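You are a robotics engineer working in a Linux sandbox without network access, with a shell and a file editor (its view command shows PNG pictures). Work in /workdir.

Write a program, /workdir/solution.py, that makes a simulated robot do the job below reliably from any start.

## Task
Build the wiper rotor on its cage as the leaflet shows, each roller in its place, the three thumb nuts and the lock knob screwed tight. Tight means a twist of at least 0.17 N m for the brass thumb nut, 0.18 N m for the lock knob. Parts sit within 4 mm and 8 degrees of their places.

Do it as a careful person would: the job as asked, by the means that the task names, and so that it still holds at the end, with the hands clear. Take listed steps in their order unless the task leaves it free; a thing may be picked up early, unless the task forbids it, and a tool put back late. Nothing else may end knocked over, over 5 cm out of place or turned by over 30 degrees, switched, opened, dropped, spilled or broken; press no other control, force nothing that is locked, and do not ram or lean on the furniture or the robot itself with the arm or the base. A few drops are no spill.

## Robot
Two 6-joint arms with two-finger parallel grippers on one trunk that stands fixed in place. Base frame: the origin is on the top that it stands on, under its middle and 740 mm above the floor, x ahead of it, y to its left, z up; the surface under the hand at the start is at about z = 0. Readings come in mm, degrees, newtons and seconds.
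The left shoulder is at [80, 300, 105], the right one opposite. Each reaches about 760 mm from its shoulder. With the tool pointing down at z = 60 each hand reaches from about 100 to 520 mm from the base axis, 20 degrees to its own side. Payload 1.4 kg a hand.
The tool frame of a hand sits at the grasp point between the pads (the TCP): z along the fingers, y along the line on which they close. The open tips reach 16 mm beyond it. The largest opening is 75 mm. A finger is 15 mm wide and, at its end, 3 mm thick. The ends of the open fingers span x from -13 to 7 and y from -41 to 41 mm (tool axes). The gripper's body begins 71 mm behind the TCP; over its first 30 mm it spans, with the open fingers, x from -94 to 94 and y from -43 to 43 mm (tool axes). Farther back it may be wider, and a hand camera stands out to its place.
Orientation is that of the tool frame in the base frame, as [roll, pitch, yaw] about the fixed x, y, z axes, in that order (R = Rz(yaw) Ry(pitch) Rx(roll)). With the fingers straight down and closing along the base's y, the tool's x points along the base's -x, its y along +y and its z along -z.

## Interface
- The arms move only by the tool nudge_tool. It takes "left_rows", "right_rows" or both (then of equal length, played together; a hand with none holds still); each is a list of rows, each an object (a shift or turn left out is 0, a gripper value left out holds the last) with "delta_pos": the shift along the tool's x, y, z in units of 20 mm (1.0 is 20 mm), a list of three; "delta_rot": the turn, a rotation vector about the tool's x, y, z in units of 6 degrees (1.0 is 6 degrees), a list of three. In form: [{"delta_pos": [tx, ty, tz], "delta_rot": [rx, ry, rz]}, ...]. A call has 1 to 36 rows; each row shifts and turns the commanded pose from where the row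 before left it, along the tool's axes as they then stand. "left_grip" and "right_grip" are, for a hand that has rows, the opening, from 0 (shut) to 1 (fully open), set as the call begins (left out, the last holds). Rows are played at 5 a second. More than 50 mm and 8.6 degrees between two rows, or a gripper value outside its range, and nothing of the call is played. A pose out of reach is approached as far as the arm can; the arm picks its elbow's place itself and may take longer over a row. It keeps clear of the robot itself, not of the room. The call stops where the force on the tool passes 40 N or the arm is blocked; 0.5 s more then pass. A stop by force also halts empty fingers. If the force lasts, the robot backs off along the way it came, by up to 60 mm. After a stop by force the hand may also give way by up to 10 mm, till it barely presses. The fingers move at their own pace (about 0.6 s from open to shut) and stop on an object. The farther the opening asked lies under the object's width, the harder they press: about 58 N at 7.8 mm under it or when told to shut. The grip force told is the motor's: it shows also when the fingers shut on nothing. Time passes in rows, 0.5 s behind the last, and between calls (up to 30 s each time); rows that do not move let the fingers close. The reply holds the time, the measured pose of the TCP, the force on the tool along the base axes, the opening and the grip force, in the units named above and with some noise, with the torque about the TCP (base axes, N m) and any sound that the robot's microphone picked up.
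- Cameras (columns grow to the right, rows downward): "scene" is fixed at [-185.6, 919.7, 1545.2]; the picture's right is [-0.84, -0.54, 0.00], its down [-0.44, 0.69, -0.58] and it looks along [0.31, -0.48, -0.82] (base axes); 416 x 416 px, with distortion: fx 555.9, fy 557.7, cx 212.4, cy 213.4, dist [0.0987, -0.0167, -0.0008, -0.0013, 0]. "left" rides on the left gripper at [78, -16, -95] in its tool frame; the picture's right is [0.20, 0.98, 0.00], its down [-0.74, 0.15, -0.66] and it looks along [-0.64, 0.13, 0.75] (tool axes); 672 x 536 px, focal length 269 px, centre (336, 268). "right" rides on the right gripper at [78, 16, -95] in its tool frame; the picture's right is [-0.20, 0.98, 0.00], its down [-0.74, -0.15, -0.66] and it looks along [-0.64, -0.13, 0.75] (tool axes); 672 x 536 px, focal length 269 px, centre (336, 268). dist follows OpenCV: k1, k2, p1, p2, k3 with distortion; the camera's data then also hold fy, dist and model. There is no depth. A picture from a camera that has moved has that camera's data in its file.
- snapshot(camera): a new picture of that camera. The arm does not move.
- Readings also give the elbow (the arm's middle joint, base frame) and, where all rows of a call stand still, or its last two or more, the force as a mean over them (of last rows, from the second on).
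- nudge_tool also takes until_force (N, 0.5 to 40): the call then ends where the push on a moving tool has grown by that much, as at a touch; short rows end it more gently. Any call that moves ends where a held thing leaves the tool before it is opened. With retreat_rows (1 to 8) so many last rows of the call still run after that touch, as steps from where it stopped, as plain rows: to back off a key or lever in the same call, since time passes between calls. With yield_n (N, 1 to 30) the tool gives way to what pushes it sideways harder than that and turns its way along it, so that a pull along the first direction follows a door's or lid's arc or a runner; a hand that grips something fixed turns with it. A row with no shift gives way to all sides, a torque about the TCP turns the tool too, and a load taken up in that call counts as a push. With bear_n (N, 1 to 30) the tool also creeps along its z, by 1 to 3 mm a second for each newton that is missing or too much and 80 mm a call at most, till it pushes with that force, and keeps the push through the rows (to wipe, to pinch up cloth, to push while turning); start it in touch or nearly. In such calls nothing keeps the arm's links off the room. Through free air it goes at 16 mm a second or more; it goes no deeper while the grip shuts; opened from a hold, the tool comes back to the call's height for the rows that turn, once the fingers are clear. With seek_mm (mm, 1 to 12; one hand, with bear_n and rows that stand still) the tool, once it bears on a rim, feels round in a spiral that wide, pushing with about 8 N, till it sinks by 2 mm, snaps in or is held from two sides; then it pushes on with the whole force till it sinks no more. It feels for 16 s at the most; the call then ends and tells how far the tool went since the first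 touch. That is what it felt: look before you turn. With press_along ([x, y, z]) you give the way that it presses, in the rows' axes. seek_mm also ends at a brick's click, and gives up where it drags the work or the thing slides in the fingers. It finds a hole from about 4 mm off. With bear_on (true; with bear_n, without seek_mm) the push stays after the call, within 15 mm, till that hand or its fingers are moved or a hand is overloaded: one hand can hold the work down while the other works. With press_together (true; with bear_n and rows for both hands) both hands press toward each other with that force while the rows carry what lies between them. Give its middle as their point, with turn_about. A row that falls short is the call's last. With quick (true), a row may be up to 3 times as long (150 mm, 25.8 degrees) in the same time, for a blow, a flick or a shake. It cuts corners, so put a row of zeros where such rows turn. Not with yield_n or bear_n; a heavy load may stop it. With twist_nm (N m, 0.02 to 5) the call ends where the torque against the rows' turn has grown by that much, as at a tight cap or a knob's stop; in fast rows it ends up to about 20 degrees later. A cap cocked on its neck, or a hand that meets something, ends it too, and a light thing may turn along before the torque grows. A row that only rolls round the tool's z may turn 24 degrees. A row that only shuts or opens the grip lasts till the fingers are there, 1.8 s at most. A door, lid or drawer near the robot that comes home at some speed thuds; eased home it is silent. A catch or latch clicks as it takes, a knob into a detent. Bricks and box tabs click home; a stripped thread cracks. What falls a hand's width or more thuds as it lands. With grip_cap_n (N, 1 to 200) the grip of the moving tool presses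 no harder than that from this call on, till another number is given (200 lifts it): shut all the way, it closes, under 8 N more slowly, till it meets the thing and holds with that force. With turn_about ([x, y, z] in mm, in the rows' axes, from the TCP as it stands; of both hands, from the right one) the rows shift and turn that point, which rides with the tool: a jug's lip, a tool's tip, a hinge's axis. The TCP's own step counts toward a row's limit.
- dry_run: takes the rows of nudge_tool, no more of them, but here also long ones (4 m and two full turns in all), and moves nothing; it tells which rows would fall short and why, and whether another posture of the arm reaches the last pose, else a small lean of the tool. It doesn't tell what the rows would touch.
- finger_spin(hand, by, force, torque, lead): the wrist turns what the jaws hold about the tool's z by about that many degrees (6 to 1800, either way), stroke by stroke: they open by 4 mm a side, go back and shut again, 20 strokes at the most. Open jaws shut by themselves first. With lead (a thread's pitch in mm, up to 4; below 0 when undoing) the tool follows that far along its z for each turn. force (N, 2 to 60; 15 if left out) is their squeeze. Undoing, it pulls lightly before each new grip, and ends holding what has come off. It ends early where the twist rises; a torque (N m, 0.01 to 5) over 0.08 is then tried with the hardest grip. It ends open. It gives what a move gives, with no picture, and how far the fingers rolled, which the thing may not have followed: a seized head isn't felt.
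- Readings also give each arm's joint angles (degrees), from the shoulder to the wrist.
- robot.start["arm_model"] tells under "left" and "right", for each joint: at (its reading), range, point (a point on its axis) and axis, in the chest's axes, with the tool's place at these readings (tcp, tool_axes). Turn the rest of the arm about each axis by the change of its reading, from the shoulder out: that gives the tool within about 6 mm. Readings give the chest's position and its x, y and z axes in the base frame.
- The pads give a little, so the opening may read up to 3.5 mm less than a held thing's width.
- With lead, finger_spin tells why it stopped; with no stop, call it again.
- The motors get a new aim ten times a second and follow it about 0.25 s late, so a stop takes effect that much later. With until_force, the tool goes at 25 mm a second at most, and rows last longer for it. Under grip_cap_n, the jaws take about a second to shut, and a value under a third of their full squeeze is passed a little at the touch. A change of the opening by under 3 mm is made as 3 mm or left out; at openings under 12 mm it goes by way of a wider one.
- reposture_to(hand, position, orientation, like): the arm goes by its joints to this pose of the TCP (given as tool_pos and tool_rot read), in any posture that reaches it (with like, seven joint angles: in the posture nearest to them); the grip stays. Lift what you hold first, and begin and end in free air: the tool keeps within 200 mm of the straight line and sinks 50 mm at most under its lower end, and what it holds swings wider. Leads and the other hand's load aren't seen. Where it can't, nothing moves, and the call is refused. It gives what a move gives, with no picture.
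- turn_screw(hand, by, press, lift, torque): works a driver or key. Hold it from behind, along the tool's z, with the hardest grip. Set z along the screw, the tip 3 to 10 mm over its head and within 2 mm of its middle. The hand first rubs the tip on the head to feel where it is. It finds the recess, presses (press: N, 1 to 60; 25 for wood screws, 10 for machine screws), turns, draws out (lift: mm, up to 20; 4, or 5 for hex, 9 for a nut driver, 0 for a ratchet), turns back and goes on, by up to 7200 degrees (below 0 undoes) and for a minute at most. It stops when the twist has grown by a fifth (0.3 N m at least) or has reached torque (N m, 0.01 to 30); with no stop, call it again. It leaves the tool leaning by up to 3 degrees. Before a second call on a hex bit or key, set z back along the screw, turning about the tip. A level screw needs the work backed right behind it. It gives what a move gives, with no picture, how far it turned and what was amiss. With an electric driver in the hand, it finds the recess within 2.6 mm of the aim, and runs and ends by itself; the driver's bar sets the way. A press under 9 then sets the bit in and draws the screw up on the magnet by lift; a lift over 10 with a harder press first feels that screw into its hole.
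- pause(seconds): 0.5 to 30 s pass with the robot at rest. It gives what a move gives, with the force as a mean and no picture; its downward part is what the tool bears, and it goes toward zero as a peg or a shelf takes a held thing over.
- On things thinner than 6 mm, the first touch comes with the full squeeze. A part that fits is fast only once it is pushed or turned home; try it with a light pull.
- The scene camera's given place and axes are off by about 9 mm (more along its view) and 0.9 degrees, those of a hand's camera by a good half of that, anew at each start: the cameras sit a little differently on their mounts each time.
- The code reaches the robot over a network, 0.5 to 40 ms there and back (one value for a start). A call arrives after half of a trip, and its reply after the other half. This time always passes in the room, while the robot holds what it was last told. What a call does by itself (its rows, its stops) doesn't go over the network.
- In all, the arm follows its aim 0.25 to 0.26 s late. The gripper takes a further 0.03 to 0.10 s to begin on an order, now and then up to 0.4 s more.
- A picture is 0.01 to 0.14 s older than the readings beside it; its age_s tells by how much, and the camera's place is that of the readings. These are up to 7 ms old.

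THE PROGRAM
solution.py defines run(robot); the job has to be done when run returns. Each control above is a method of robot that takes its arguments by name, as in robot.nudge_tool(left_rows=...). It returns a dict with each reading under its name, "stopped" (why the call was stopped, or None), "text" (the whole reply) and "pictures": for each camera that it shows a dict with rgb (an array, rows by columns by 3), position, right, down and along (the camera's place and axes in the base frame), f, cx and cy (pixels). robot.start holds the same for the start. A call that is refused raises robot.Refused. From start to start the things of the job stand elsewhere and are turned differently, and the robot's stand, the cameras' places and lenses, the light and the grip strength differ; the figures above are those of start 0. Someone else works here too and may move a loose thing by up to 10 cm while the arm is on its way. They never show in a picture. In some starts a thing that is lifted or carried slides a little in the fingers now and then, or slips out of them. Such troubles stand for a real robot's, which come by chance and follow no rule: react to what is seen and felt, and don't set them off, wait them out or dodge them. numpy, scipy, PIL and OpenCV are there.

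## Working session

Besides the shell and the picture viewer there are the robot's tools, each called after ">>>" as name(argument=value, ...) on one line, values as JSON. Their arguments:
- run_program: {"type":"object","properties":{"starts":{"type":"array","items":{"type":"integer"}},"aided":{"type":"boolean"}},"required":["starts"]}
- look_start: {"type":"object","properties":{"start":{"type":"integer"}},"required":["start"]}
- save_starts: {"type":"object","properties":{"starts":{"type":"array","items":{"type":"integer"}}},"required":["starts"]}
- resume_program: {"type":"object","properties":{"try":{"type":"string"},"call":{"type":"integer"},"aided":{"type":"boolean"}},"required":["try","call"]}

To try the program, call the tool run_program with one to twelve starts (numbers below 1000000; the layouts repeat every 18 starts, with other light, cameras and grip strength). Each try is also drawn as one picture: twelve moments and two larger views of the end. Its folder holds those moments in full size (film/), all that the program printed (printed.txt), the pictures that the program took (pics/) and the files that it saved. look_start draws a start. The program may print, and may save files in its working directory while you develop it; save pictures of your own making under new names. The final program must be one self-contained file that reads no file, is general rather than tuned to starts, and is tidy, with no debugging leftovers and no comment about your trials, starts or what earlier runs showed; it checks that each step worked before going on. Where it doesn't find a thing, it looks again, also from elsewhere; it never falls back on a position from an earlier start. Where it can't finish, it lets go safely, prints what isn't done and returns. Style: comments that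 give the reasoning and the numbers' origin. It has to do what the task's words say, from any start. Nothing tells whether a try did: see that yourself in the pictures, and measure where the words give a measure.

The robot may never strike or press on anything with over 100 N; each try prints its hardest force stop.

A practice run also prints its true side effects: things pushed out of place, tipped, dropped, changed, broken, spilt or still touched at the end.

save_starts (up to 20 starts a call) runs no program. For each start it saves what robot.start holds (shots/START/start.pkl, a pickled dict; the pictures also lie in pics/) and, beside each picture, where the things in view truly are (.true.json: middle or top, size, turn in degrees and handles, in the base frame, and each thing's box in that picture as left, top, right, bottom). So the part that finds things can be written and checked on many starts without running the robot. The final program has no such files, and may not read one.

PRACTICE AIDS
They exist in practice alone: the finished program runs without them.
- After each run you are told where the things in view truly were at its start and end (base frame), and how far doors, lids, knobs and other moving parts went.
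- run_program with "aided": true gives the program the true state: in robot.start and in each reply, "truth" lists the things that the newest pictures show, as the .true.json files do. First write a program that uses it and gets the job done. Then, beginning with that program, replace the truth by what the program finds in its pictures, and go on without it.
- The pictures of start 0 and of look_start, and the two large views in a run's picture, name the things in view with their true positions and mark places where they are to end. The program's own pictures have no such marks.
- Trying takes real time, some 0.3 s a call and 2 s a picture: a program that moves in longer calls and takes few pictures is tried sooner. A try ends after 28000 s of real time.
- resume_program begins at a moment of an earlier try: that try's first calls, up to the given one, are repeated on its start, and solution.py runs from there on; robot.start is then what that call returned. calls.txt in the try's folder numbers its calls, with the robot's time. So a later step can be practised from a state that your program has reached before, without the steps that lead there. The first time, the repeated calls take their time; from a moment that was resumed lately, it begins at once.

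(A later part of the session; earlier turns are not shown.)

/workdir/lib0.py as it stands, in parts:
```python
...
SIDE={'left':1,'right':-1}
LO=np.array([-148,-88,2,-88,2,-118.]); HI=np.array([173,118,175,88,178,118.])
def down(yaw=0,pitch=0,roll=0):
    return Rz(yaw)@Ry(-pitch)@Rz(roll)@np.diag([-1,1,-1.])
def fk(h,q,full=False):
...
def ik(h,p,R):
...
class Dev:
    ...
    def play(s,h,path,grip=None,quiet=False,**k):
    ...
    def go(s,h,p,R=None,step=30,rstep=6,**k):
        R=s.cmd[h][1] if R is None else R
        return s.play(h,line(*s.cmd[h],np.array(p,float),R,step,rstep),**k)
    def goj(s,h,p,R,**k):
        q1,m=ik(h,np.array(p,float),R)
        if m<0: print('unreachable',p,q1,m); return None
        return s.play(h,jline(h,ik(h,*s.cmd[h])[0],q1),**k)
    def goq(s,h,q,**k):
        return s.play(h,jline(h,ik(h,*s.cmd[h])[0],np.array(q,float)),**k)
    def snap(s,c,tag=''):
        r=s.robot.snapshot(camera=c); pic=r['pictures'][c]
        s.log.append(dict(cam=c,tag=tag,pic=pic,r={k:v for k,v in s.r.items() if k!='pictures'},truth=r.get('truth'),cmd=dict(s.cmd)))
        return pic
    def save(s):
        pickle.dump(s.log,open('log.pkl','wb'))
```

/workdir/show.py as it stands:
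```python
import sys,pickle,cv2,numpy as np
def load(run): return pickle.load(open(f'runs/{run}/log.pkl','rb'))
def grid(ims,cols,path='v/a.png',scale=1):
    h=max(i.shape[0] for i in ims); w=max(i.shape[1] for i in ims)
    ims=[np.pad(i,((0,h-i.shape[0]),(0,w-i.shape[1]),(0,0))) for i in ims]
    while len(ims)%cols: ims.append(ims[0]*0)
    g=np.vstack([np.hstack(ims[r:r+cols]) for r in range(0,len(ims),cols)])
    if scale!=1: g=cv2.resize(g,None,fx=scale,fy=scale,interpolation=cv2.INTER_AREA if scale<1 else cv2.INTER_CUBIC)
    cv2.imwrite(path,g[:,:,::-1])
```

View /workdir/v/a.png

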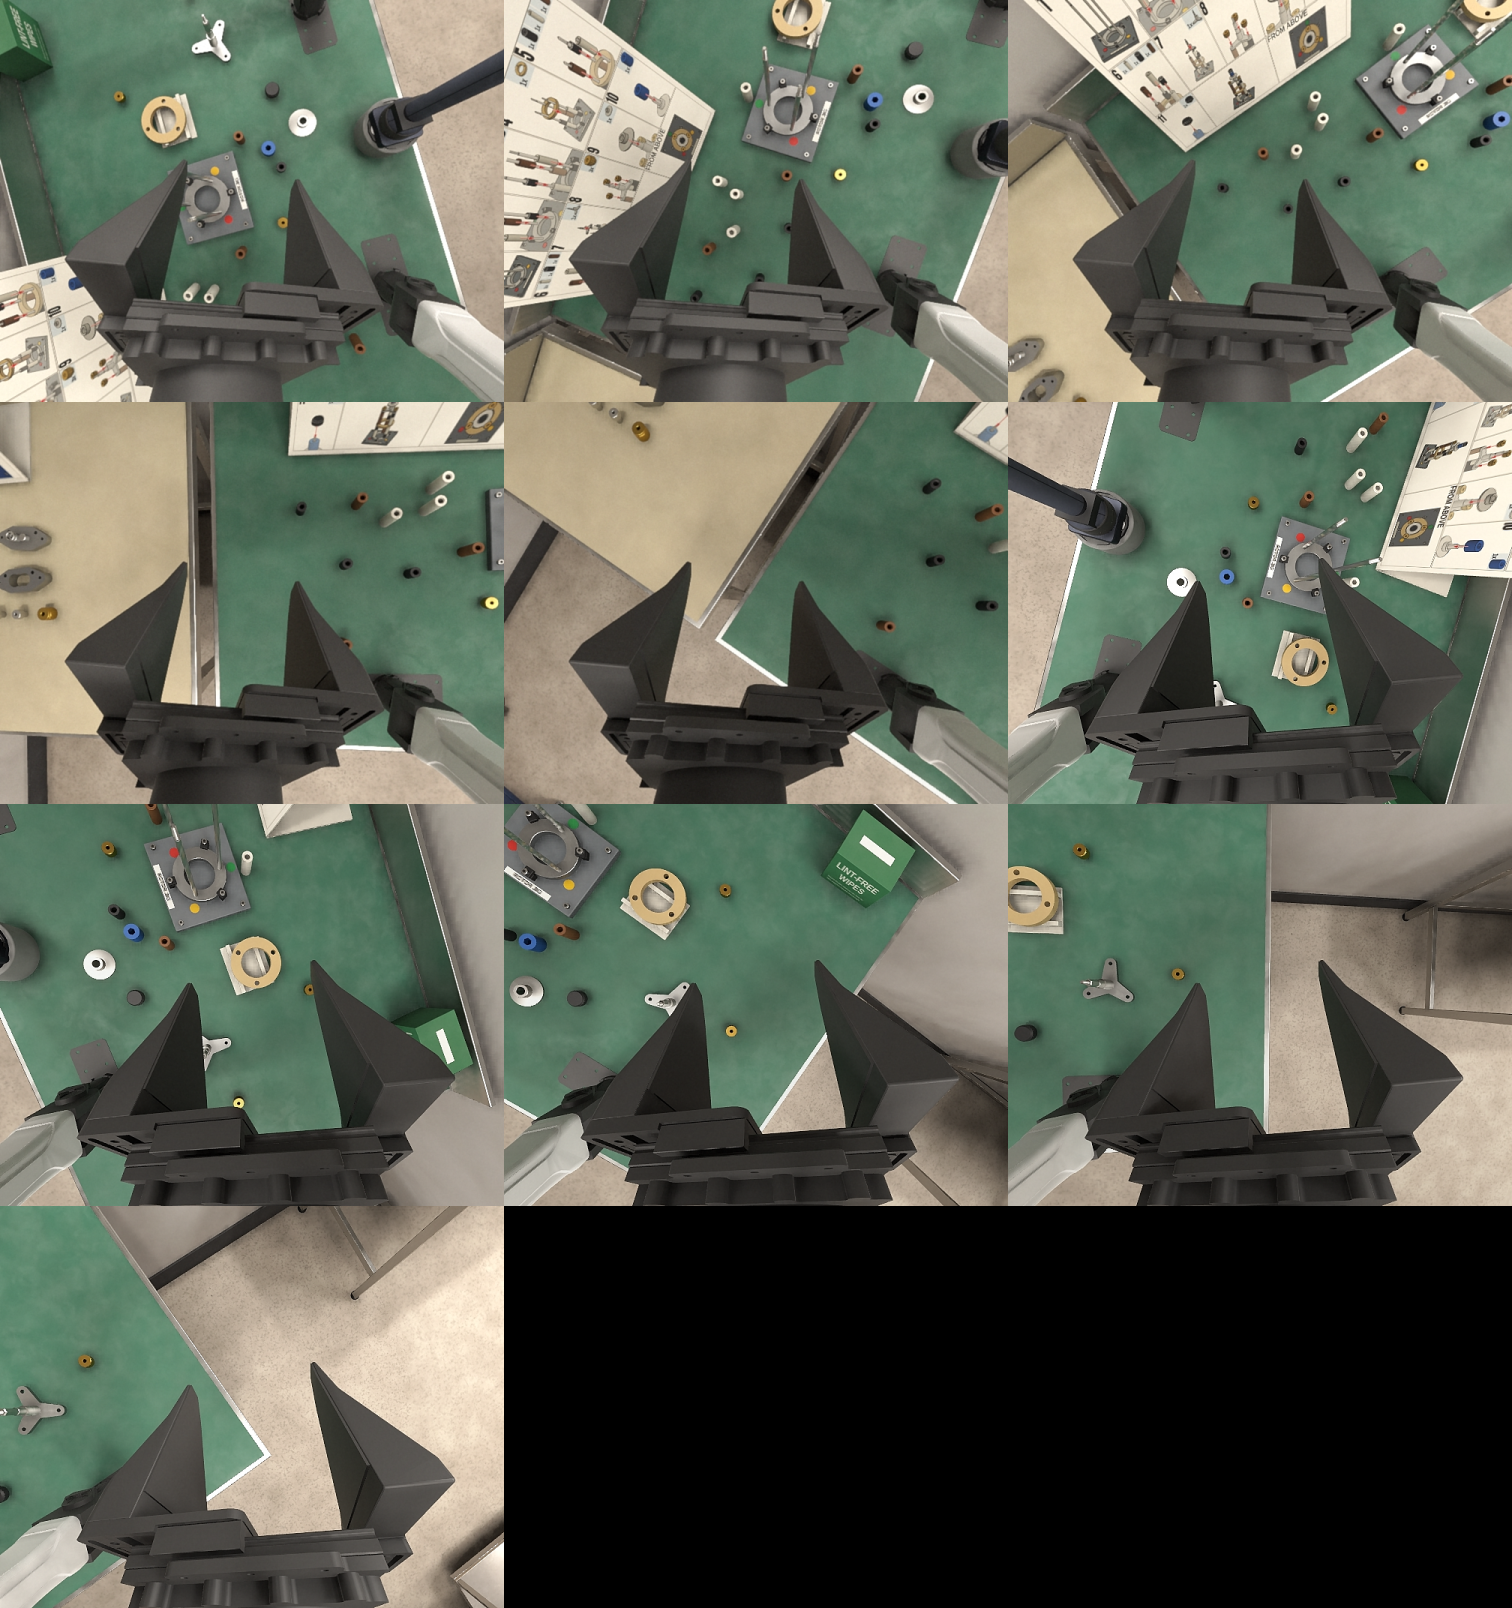

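View /workdir/v/b.png

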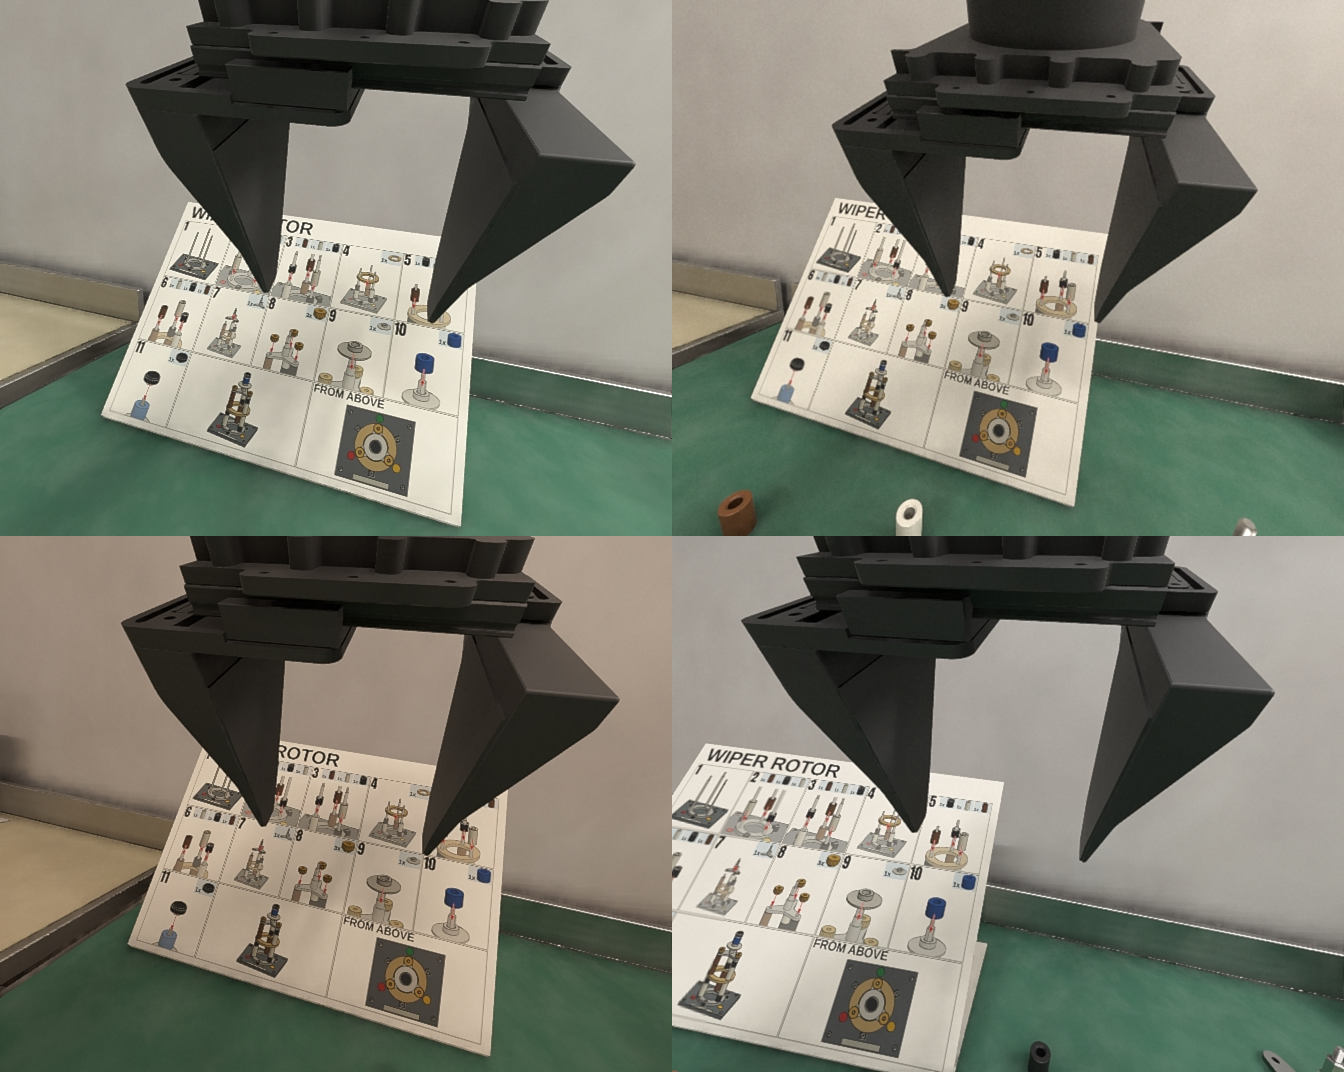

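```bash
cd /workdir; python3 - <<'EOF'
from show import *
from lib0 import *
from scipy.optimize import least_squares
for s in range(4):
    L=load(f'004_start{s}')
    for l in L:
        if l['tag']!='survey': continue
        pic=l['pic']; h=l['cam']
        T=[t for t in l['truth'] if t['name']!='guide ring']
        if s==0 and l is L[4]: print(l['truth'][:3])
        break
import glob,json
print(glob.glob('runs/004_start0/pics/*')[:12])
EOF
```

```text
[{'name': 'long roller', 'centre': [256.0, 218.0, 21.0], 'size': [20.0, 20.0, 42.0], 'yaw': 140.0, 'tilt': 0, 'foot_top_z': [0.0, 42.0]}, {'name': 'short roller', 'centre': [345.0, 316.0, 11.0], 'size': [20.0, 20.0, 22.0], 'yaw': 153.0, 'tilt': 0, 'foot_top_z': [0.0, 22.0]}, {'name': 'medium roller', 'centre': [330.0, 409.0, 16.0], 'size': [20.0, 20.0, 32.0], 'yaw': 103.0, 'tilt': 0, 'foot_top_z': [0.0, 32.0]}]
['runs/004_start0/pics/007_left.json', 'runs/004_start0/pics/024_left.png', 'runs/004_start0/pics/034_right.png', 'runs/004_start0/pics/032_right.png', 'runs/004_start0/pics/000_scene.png', 'runs/004_start0/pics/039_right.json', 'runs/004_start0/pics/000_left.json', 'runs/004_start0/pics/000_left.png', 'runs/004_start0/pics/039_right.png', 'runs/004_start0/pics/041_scene.json', 'runs/004_start0/pics/029_right.json', 'runs/004_start0/pics/017_left.json']
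```

```bash
cd /workdir; python3 - <<'EOF'
from show import *
from lib0 import *
from scipy.optimize import least_squares
for s in range(4):
    L=load(f'004_start{s}')
    for l in L:
        if l['tag']!='survey': continue
        pic=l['pic']; h=l['cam']
        T=[t for t in l['truth'] if 'box' in t and 'roller' in t['name'] or 'box' in t and t['name'] in('hex coupling','brass thumb nut')]
        print(s,h,len(l['truth']),len(T),end='; ')
    print()
print([t for t in L[5]['truth']][:16])
EOF
```

```text
0 left 16 0; 0 left 16 0; 0 left 16 0; 0 left 16 0; 0 left 16 0; 0 right 16 0; 0 right 16 0; 0 right 16 0; 0 right 16 0; 0 right 16 0; 
1 left 16 0; 1 left 16 0; 1 left 16 0; 1 left 16 0; 1 left 16 0; 1 right 16 0; 1 right 16 0; 1 right 16 0; 1 right 16 0; 1 right 16 0; 
2 left 16 0; 2 left 16 0; 2 left 16 0; 2 left 16 0; 2 left 16 0; 2 right 16 0; 2 right 16 0; 2 right 16 0; 2 right 16 0; 2 right 16 0; 
3 left 16 0; 3 left 16 0; 3 left 16 0; 3 left 16 0; 3 left 16 0; 3 right 16 0; 3 right 16 0; 3 right 16 0; 3 right 16 0; 3 right 16 0; 
[{'name': 'long roller', 'centre': [118.0, 10.0, 21.0], 'size': [20.0, 20.0, 42.0], 'yaw': 92.0, 'tilt': 0, 'foot_top_z': [0.0, 42.0]}, {'name': 'short roller', 'centre': [359.0, 286.0, 11.0], 'size': [20.0, 20.0, 22.0], 'yaw': -85.0, 'tilt': 0, 'foot_top_z': [0.0, 22.0]}, {'name': 'medium roller', 'centre': [419.0, 186.0, 16.0], 'size': [20.0, 20.0, 32.0], 'yaw': 69.0, 'tilt': 0, 'foot_top_z': [0.0, 32.0]}, {'name': 'short roller', 'centre': [554.0, 83.0, 11.0], 'size': [20.0, 20.0, 22.0], 'yaw': 92.0, 'tilt': 0, 'foot_top_z': [0.0, 22.0]}, {'name': 'long roller', 'centre': [135.0, 96.0, 21.0], 'size': [20.0, 20.0, 42.0], 'yaw': -59.0, 'tilt': 0, 'foot_top_z': [0.0, 42.0]}, {'name': 'guide ring', 'centre': [426.0, -135.0, 14.0],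 'size': [100.0, 100.0, 8.0], 'yaw': -69.0, 'tilt': 11, 'foot_top_z': [-3.0, 30.0]}, {'name': 'medium roller', 'centre': [446.0, 358.0, 16.0], 'size': [20.0, 20.0, 32.0], 'yaw': -98.0, 'tilt': 0, 'foot_top_z': [0.0, 32.0]}, {'name': 'long roller', 'centre': [424.0, 226.0, 21.0], 'size': [20.0, 20.0, 42.0], 'yaw': -177.0, 'tilt': 0, 'foot_top_z': [0.0, 42.0]}, {'name': 'short roller', 'centre': [212.0, 266.0, 11.0], 'size': [20.0, 20.0, 22.0], 'yaw': 134.0, 'tilt': 0, 'foot_top_z': [0.0, 22.0]}, {'name': 'medium roller', 'centre': [251.0, 148.0, 16.0], 'size': [20.0, 20.0, 32.0], 'yaw': -62.0, 'tilt': 0, 'foot_top_z': [0.0, 32.0]}, {'name': 'short roller', 'centre': [230.0, 212.0, 11.0], 'size': [20.0, 20.0, 22.0], 'yaw': 73.0, 'tilt': 0, 'foot_top_z': [0.0, 22.0]}, {'name': 'long roller', 'centre': [343.0, 135.0, 21.0], 'size': [20.0, 20.0, 42.0], 'yaw': -77.0, 'tilt': 0, 'foot_top_z': [0.0, 42.0]}, {'name': 'drive spider', 'centre': [582.0, -176.0, 37.0], 'size': [89.0, 79.0, 73.0], 'yaw': 42.0, 'tilt': 0, 'foot_top_z': [0.0, 73.0]}, {'name': 'spreader disc', 'centre': [208.0, -123.0, 7.0], 'size': [56.0, 56.0, 13.0], 'yaw': -81.0, 'tilt': 0, 'foot_top_z': [0.0, 13.0]}, {'name': 'hex coupling', 'centre': [281.0, -90.0, 10.0], 'size': [24.0, 28.0, 20.0], 'yaw': -96.0, 'tilt': 0, 'foot_top_z': [0.0, 20.0]}, {'name': 'brass thumb nut', 'centre': [261.0, -283.0, 7.0], 'size': [22.0, 22.0, 14.0], 'yaw': 164.0, 'tilt': 0, 'foot_top_z': [0.0, 14.0]}]
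```

```bash
cd /workdir; python3 - <<'EOF'
from show import *
from lib0 import *
ims=[]
for s,idx in ((0,(5,10)),(1,(5,10)),(2,(5,10))):
    L=load(f'004_start{s}')
    for i in idx:
        l=L[i]
        pic=l['pic']; im=pic['rgb'].copy()
        Rc=np.array([pic['right'],pic['down'],pic['along']])
        for t in l['truth']:
            P=np.array(t['centre']); P[2]=t['foot_top_z'][1]
            v=Rc@(P-pic['position']); 
            if v[2]>0: cv2.drawMarker(im,tuple(np.round(v[:2]/v[2]*pic['f']+[pic['cx'],pic['cy']]).astype(int).tolist()),(255,0,255),cv2.MARKER_CROSS,7)
        ims.append(im[:400])
grid(ims,2)
EOF
```

```text
(no output)
```

View /workdir/v/a.png

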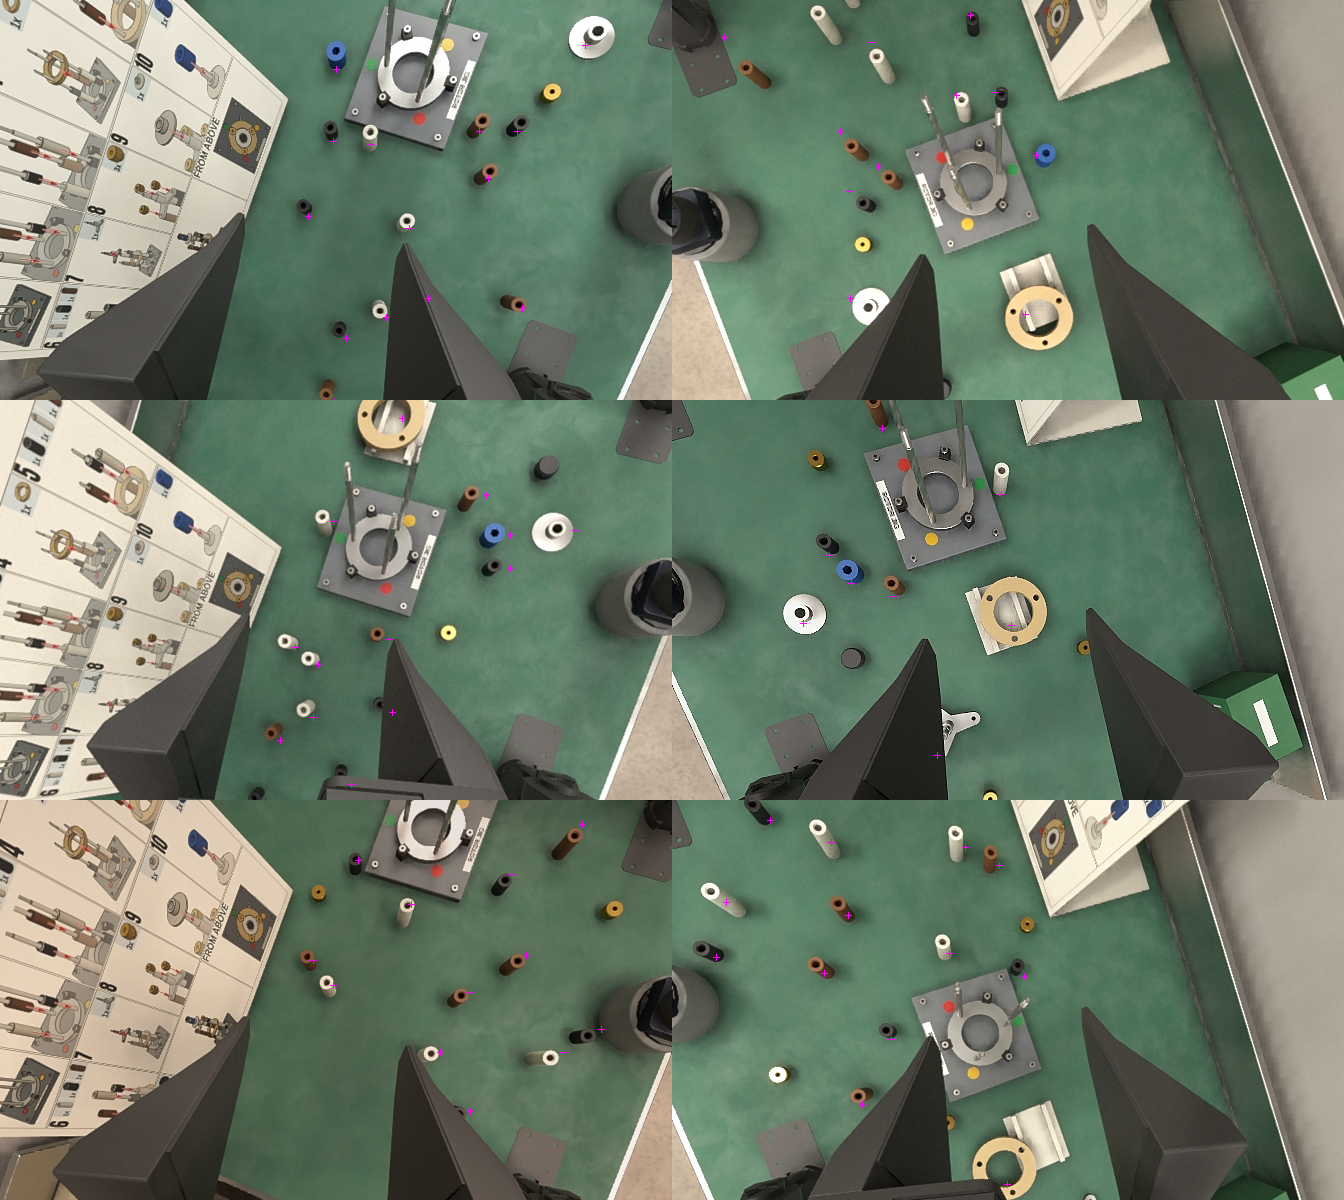

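```bash
cd /workdir; cat > exp.py <<'EOF'
CAM={h:(np.array([78,-16.*s,-95]),np.array([[.203*s,.979,0],[-.739,.153*s,-.656],[-.642,.133*s,.755]])) for h,s in SIDE.items()}
GP=np.array([[0,0,16],[0,45,16],[0,-45,16],[95,0,-85],[95,0,-115],[-94,45,-71],[-94,-45,-71],[10,80,-71],[10,-80,-71],[-44,0,-200]],float)
def safe(h,q,jig):
    p,R=fk(h,q); P=p+GP@R.T
    near=np.hypot(*(P[:,:2]-jig).T)<150
    if (P[near,2]<215).any() or (P[:,2]<100).any(): return False
    if ((P[:,0]>500)&(P[:,1]>-60)&(P[:,2]<330)).any() or (P[:,0]>600).any() or (P[:,0]<150).any(): return False
    return True
def run(robot):
    d=Dev(robot)
    x0=robot.start['truth'][0]['centre'][0]
    jig=np.array({256:(375,-70),317:(385,15),466:(360,-160)}[int(x0)],float)
    for h,s in SIDE.items():
        p,R=d.cmd[h]
        d.go(h,[p[0]-10,p[1],145],down(0,3),quiet=True)
        d.go(h,[380,300*s,240],down(0,25),quiet=True)
    for h,s in SIDE.items():
        d.goq(h,[0,-5,80,85,90,0],quiet=True)
        d.goq(h,[-25,-3,82,86,50,90],quiet=True)
        for g in (1,.75,.5,.25,0,1):
            d.play(h,[d.cmd[h]]*5,grip=g,quiet=True); d.snap(h,'finger')
        d.goq(h,[-60,-5,80,85,90,0],quiet=True)
    if x0==256:
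        d.goj('right',[350,-120,300],down(20,35))
        for p,R in (([350,100,330],down(-80,50)),([300,60,300],down(-60,55)),([230,0,300],down(-45,55))):
            d.goj('left',p,R); d.snap('left','mutual')
        d.goj('left',[330,100,330],down(-70,50))
        for roll in (-80,0,80):
            d.goj('right',[350,-120,300],down(20,35,roll)); d.snap('left','mutual'); d.snap('right','mutual')
        d.goq('left',[-60,-5,80,85,90,0],quiet=True)
    rng=np.random.default_rng(int(x0))
    for h,N in (('right',36),('left',16)):
        n=0
        while n<N:
            q=rng.uniform([-20,-30,30,20,40,-110],[70,45,130,86,140,110])
            if not safe(h,q,jig): continue
            p,R=fk(h,q); c=p+R@CAM[h][0]; v=CAM[h][1]@R.T@(np.r_[jig,10]-c)
            if v[2]<150 or np.linalg.norm(v)>420 or abs(v[0]/v[2])>.7 or not -.65<v[1]/v[2]<-.2: continue
            q0=ik(h,*d.cmd[h])[0]
            if n and not all(safe(h,q0+(q-q0)*t,jig) for t in np.linspace(0,1,15)): continue
            if not n: d.goq(h,[0,-5,80,85,90,0],quiet=True)
            d.goq(h,q,quiet=True); d.play(h,[d.cmd[h]]*2,quiet=True); d.snap(h,'cal'); n+=1
            if n%6==0:
                for sg in (1,-1):
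                    dq=sg*np.array([4,-3,-3,-3,5,8.]); d.goq(h,np.clip(q+dq,LO+1,HI-1),quiet=True); d.goq(h,q,quiet=True); d.play(h,[d.cmd[h]]*2,quiet=True); d.snap(h,'cal')
        d.goq(h,[0,-5,80,85,90,0],quiet=True)
        d.goq(h,[-60,-5,80,85,90,0],quiet=True)
    d.save()
EOF
cat lib0.py exp.py > solution.py
```

```text
(no output)
```

>>> run_program(starts=[0,1,2], aided=true)

```text
start 0: the program ran to its end; ended at 326 s after 278 calls; force stops 0; side effects: none; picture: runs/005_start0/film.png
truly, at the start (base frame, mm): long roller middle [256.0, 218.0, 21.0], turned 140.0 degrees; short roller middle [345.0, 316.0, 11.0], turned 153.0 degrees; medium roller middle [330.0, 409.0, 16.0], turned 103.0 degrees; short roller middle [213.0, -44.0, 11.0], turned 20.0 degrees; long roller middle [301.0, 263.0, 21.0], turned -12.0 degrees; medium roller middle [132.0, 189.0, 16.0], turned 154.0 degrees; guide ring middle [394.0, -294.0, 15.0], turned -66.0 degrees; medium roller middle [231.0, 34.0, 16.0], turned 15.0 degrees; short roller middle [461.0, 159.0, 11.0], turned 16.0 degrees; medium roller middle [264.0, -26.0, 16.0], turned -12.0 degrees; short roller middle [461.0, 39.0, 11.0], turned 15.0 degrees; long roller middle [400.0, 37.0, 21.0], turned -132.0 degrees; drive spider middle [312.0, -516.0, 37.0], turned 174.0 degrees; spreader disc middle [163.0, -189.0, 7.0], turned -171.0 degrees; hex coupling middle [492.0, -68.0, 10.0], turned 35.0 degrees; brass thumb nut middle [578.0, -365.0, 7.0], turned 165.0 degrees
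truly, at the end (base frame, mm): short roller middle [213.0, -44.0, 11.0], turned 20.0 degrees; guide ring middle [394.0, -294.0, 15.0], turned -66.0 degrees; medium roller middle [231.0, 34.0, 16.0], turned 15.0 degrees; long roller middle [311.0, 134.0, 21.0], turned 160.0 degrees; short roller middle [461.0, 159.0, 11.0], turned 16.0 degrees; medium roller middle [264.0, -26.0, 16.0], turned -12.0 degrees; short roller middle [461.0, 39.0, 11.0], turned 15.0 degrees; long roller middle [400.0, 37.0, 21.0], turned -132.0 degrees; drive spider middle [312.0, -516.0, 37.0], turned 174.0 degrees; spreader disc middle [163.0, -189.0, 7.0], turned -171.0 degrees; hex coupling middle [492.0, -68.0, 10.0], turned 35.0 degrees; brass thumb nut middle [578.0, -365.0, 7.0], turned 165.0 degrees; brass thumb nut middle [151.0, -309.0, 7.0], turned 162.0 degrees; brass thumb nut middle [188.0, -98.0, 7.0], turned -1.0 degrees; lock knob middle [219.0, -341.0, 8.0], turned -20.0 degrees
t 44.7 right n 16 want [ 350. -120.  300.] err [-0.8 -1.8 -0.4] [0.  0.2 0.1] q [34.   4.7 61.3 80.  97.8 11.5] F [-1.3, -1.5, -2.5] T [0.0, 0.0, 0.04] gap 74.7
t 49.4 left n 21 want [350. 100. 330.] err [-0.3  0.9  0.3] [ 0.1 -0.1  0.3] q [ 20.6   9.7  52.   86.9  49.  -47.2] F [1.7, -0.5, 2.8] T [-0.04, 0.0, 0.0] gap 75.1
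t 50.7 left n 4 want [300.  60. 300.] err [0.6 0.  1.1] [-0.1  0.2 -0.3] q [ 37.6 -14.9  91.   51.   71.5 -13.2] F [1.0, -0.6, 1.0] T [-0.02, 0.01, -0.03] gap 75.1
t 51.8 left n 3 want [230.  -0. 300.] err [-0.4  1.9 -0.9] [-0.   0.  -0.4] q [ 67.3 -14.5  91.2  50.4 107.8  13. ] F [0.5, -0.1, 0.8] T [0.01, 0.01, -0.02] gap 75.1
t 53.3 left n 5 want [330. 100. 330.] err [-0.1 -0.1 -1. ] [ 0.1 -0.1  0.3] q [ 24.6  -1.2  66.3  74.9  57.2 -33. ] F [-1.9, -0.5, -2.0] T [0.03, -0.02, 0.01] gap 75.1
t 56.2 right n 12 want [ 350. -120.  300.] err [-0.6  1.2 -1.8] [-0.2  0.2  0.4] q [26.4 -6.3 78.3 73.4 93.5 84.9] F [-0.7, -0.8, -0.2] T [-0.01, -0.02, -0.02] gap 74.7
t 59.2 right n 12 want [ 350. -120.  300.] err [ 0.4 -2.  -0.3] [ 0.2  0.1 -0.1] q [33.8  4.6 61.5 79.6 97.8 11.5] F [-2.1, 0.0, -3.2] T [0.03, 0.06, 0.0] gap 74.7
t 62.1 right n 12 want [ 350. -120.  300.] err [ 0.7  0.4 -1.5] [ 0.1  0.4 -0.1] q [ 44.7  -0.5  72.3  76.  103.7 -59.1] F [-0.9, -0.8, -1.0] T [0.04, -0.01, -0.01] gap 74.7

start 1: the program ran to its end; ended at 295 s after 260 calls; force stops 0; side effects: none; picture: runs/005_start1/film.png
truly, at the start (base frame, mm): short roller middle [317.0, 381.0, 11.0], turned 141.0 degrees; medium roller middle [160.0, 389.0, 16.0], turned -125.0 degrees; short roller middle [295.0, 257.0, 11.0], turned -47.0 degrees; long roller middle [419.0, 225.0, 21.0], turned -121.0 degrees; medium roller middle [272.0, -73.0, 16.0], turned 115.0 degrees; guide ring middle [421.0, -162.0, 16.0], turned -78.0 degrees; medium roller middle [439.0, 354.0, 16.0], turned 84.0 degrees; long roller middle [461.0, 212.0, 21.0], turned 9.0 degrees; short roller middle [206.0, 10.0, 11.0], turned -97.0 degrees; medium roller middle [334.0, 158.0, 16.0], turned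 -121.0 degrees; short roller middle [435.0, 466.0, 11.0], turned 117.0 degrees; long roller middle [401.0, 300.0, 21.0], turned 71.0 degrees; drive spider middle [265.0, -298.0, 37.0], turned 145.0 degrees; spreader disc middle [139.0, -68.0, 7.0], turned -118.0 degrees; hex coupling middle [221.0, -35.0, 10.0], turned 54.0 degrees; brass thumb nut middle [510.0, -250.0, 7.0], turned 109.0 degrees
truly, at the end (base frame, mm): long roller middle [466.0, 21.0, 21.0], turned -30.0 degrees; short roller middle [317.0, 381.0, 11.0], turned 141.0 degrees; medium roller middle [160.0, 389.0, 16.0], turned -125.0 degrees; short roller middle [295.0, 257.0, 11.0], turned -47.0 degrees; long roller middle [419.0, 225.0, 21.0], turned -121.0 degrees; medium roller middle [272.0, -73.0, 16.0], turned 115.0 degrees; guide ring middle [421.0, -162.0, 16.0], turned -78.0 degrees; medium roller middle [439.0, 354.0, 16.0], turned 84.0 degrees; long roller middle [461.0, 212.0, 21.0], turned 9.0 degrees; short roller middle [206.0, 10.0, 11.0], turned -97.0 degrees; medium roller middle [334.0, 158.0, 16.0], turned -121.0 degrees; short roller middle [435.0, 466.0, 11.0], turned 117.0 degrees; long roller middle [401.0, 300.0, 21.0], turned 71.0 degrees; drive spider middle [265.0, -298.0, 37.0], turned 145.0 degrees; spreader disc middle [139.0, -68.0, 7.0], turned -118.0 degrees; hex coupling middle [221.0, -35.0, 10.0], turned 54.0 degrees

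start 2: the program ran to its end; ended at 321 s after 260 calls; force stops 0; side effects: none; picture: runs/005_start2/film.png
truly, at the start (base frame, mm): short roller middle [466.0, -90.0, 11.0], turned 110.0 degrees; medium roller middle [195.0, -12.0, 16.0], turned -38.0 degrees; short roller middle [68.0, 52.0, 11.0], turned -79.0 degrees; long roller middle [115.0, 103.0, 21.0], turned 25.0 degrees; medium roller middle [184.0, -199.0, 16.0], turned -127.0 degrees; guide ring middle [338.0, -382.0, 11.0], turned -61.0 degrees; medium roller middle [250.0, 58.0, 16.0], turned 137.0 degrees; long roller middle [436.0, 106.0, 21.0], turned 114.0 degrees; medium roller middle [480.0, 76.0, 16.0], turned 177.0 degrees; short roller middle [248.0, -122.0, 11.0], turned 169.0 degrees; long roller middle [366.0, -34.0, 21.0], turned 5.0 degrees; drive spider middle [461.0, -539.0, 37.0], turned -122.0 degrees; spreader disc middle [346.0, -514.0, 7.0], turned -89.0 degrees; hex coupling middle [190.0, -412.0, 10.0], turned -7.0 degrees; brass thumb nut middle [505.0, -31.0, 7.0], turned -170.0 degrees; brass thumb nut middle [90.0, -133.0, 7.0], turned -171.0 degrees
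truly, at the end (base frame, mm): long roller middle [263.0, 151.0, 21.0], turned -126.0 degrees; short roller middle [466.0, -90.0, 11.0], turned 110.0 degrees; medium roller middle [195.0, -12.0, 16.0], turned -38.0 degrees; short roller middle [68.0, 52.0, 11.0], turned -79.0 degrees; medium roller middle [184.0, -199.0, 16.0], turned -127.0 degrees; guide ring middle [338.0, -382.0, 11.0], turned -61.0 degrees; medium roller middle [250.0, 58.0, 16.0], turned 137.0 degrees; long roller middle [436.0, 106.0, 21.0], turned 114.0 degrees; medium roller middle [480.0, 76.0, 16.0], turned 177.0 degrees; short roller middle [248.0, -122.0, 11.0], turned 169.0 degrees; long roller middle [366.0, -34.0, 21.0], turned 5.0 degrees; drive spider middle [461.0, -539.0, 37.0], turned -122.0 degrees; spreader disc middle [346.0, -514.0, 7.0], turned -89.0 degrees; hex coupling middle [190.0, -412.0, 10.0], turned -7.0 degrees; brass thumb nut middle [505.0, -31.0, 7.0], turned -170.0 degrees; brass thumb nut middle [90.0, -133.0, 7.0], turned -171.0 degrees
```

```bash
cd /workdir; python3 - <<'EOF'
from show import *
L=load('005_start0')
M=[l for l in L if l['tag']=='mutual']
grid([M[i]['pic']['rgb'][::-1,::-1] for i in (0,1,3,7)],2)
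C=[l for l in L if l['tag']=='cal']
grid([C[i]['pic']['rgb'][:330] for i in (0,1,2,3,9,10)],2,'v/b.png')
EOF
```

```text
(no output)
```

View /workdir/v/a.png

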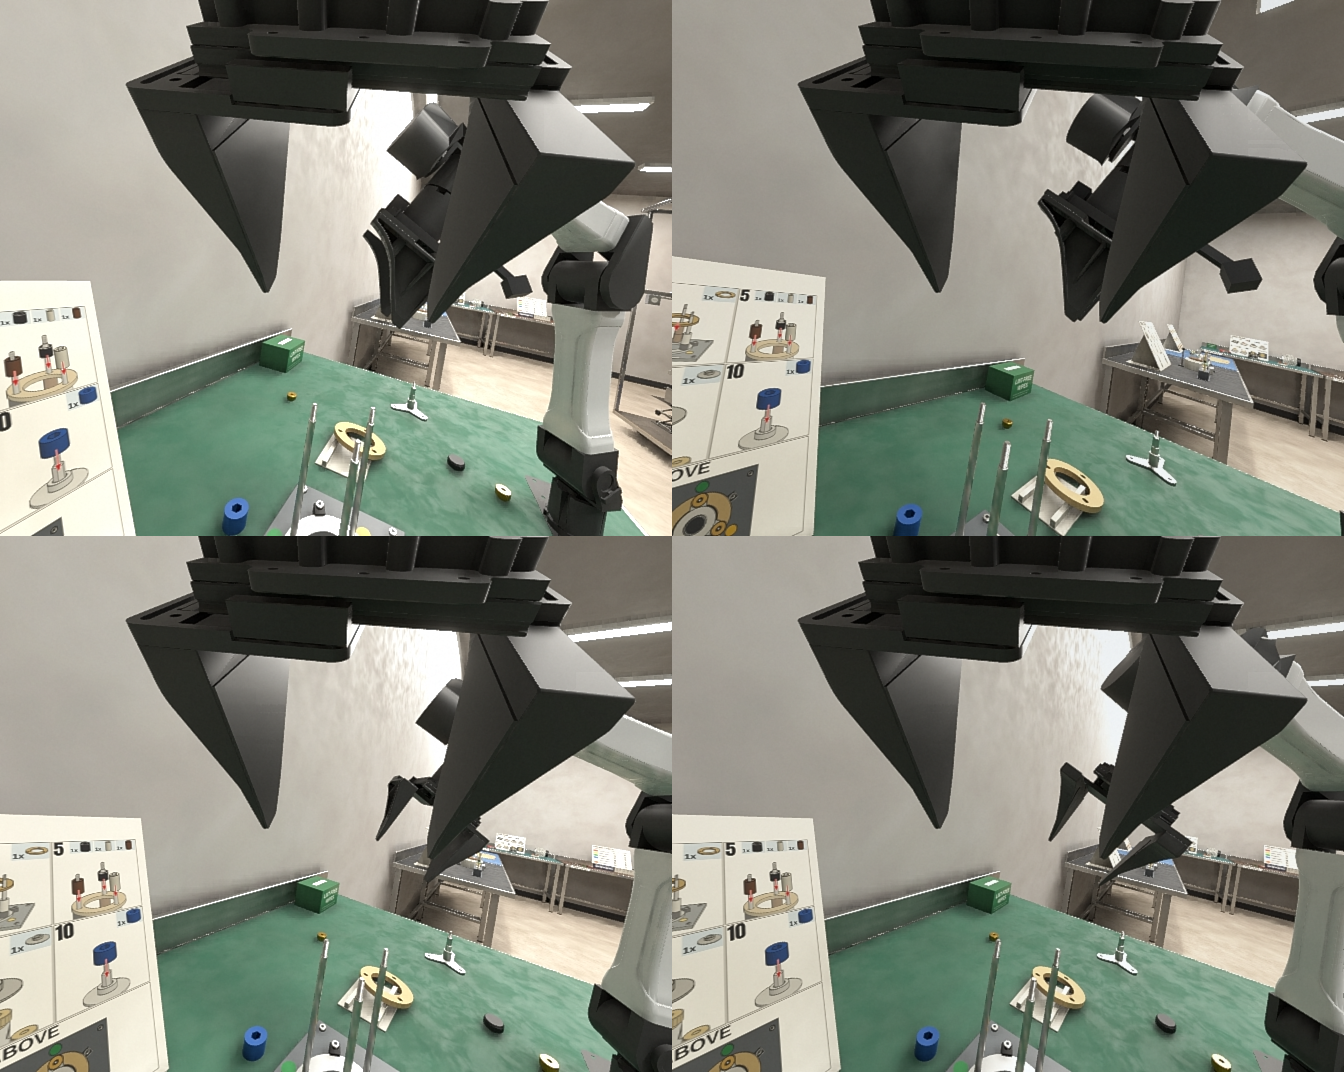

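View /workdir/v/b.png

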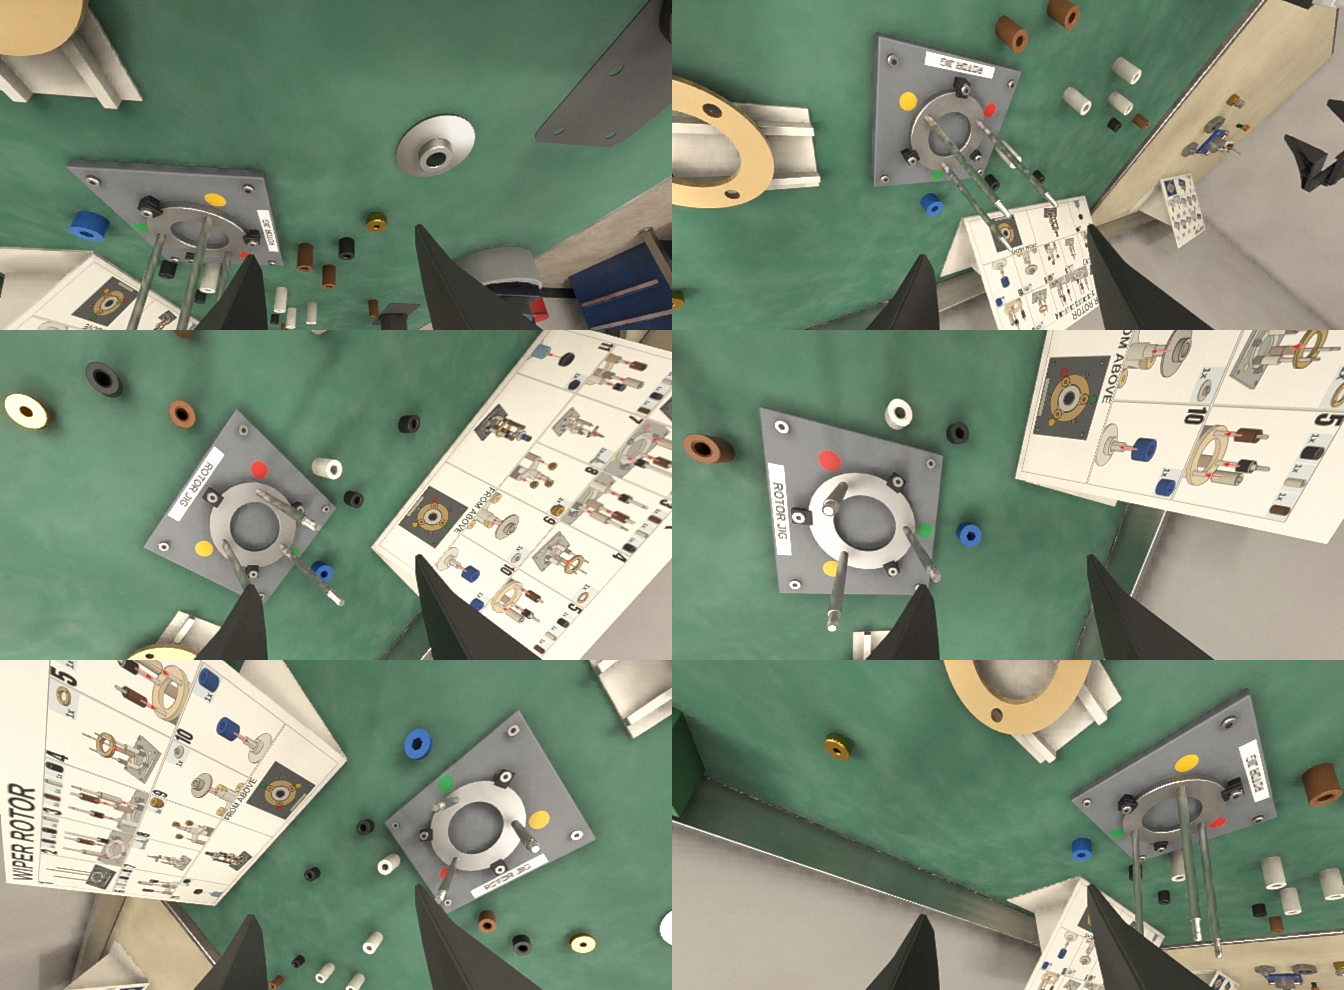

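```bash
cd /workdir; python3 - <<'EOF'
from show import *
L=load('005_start0')
C=[l for l in L if l['tag']=='cal']
z=lambda im,k:cv2.resize(im,None,fx=k,fy=k,interpolation=cv2.INTER_CUBIC)
grid([z(C[3]['pic']['rgb'][60:320,70:330],3),z(C[10]['pic']['rgb'][310:50:-1,630:370:-1],3)],2)
EOF
```

```text
(no output)
```

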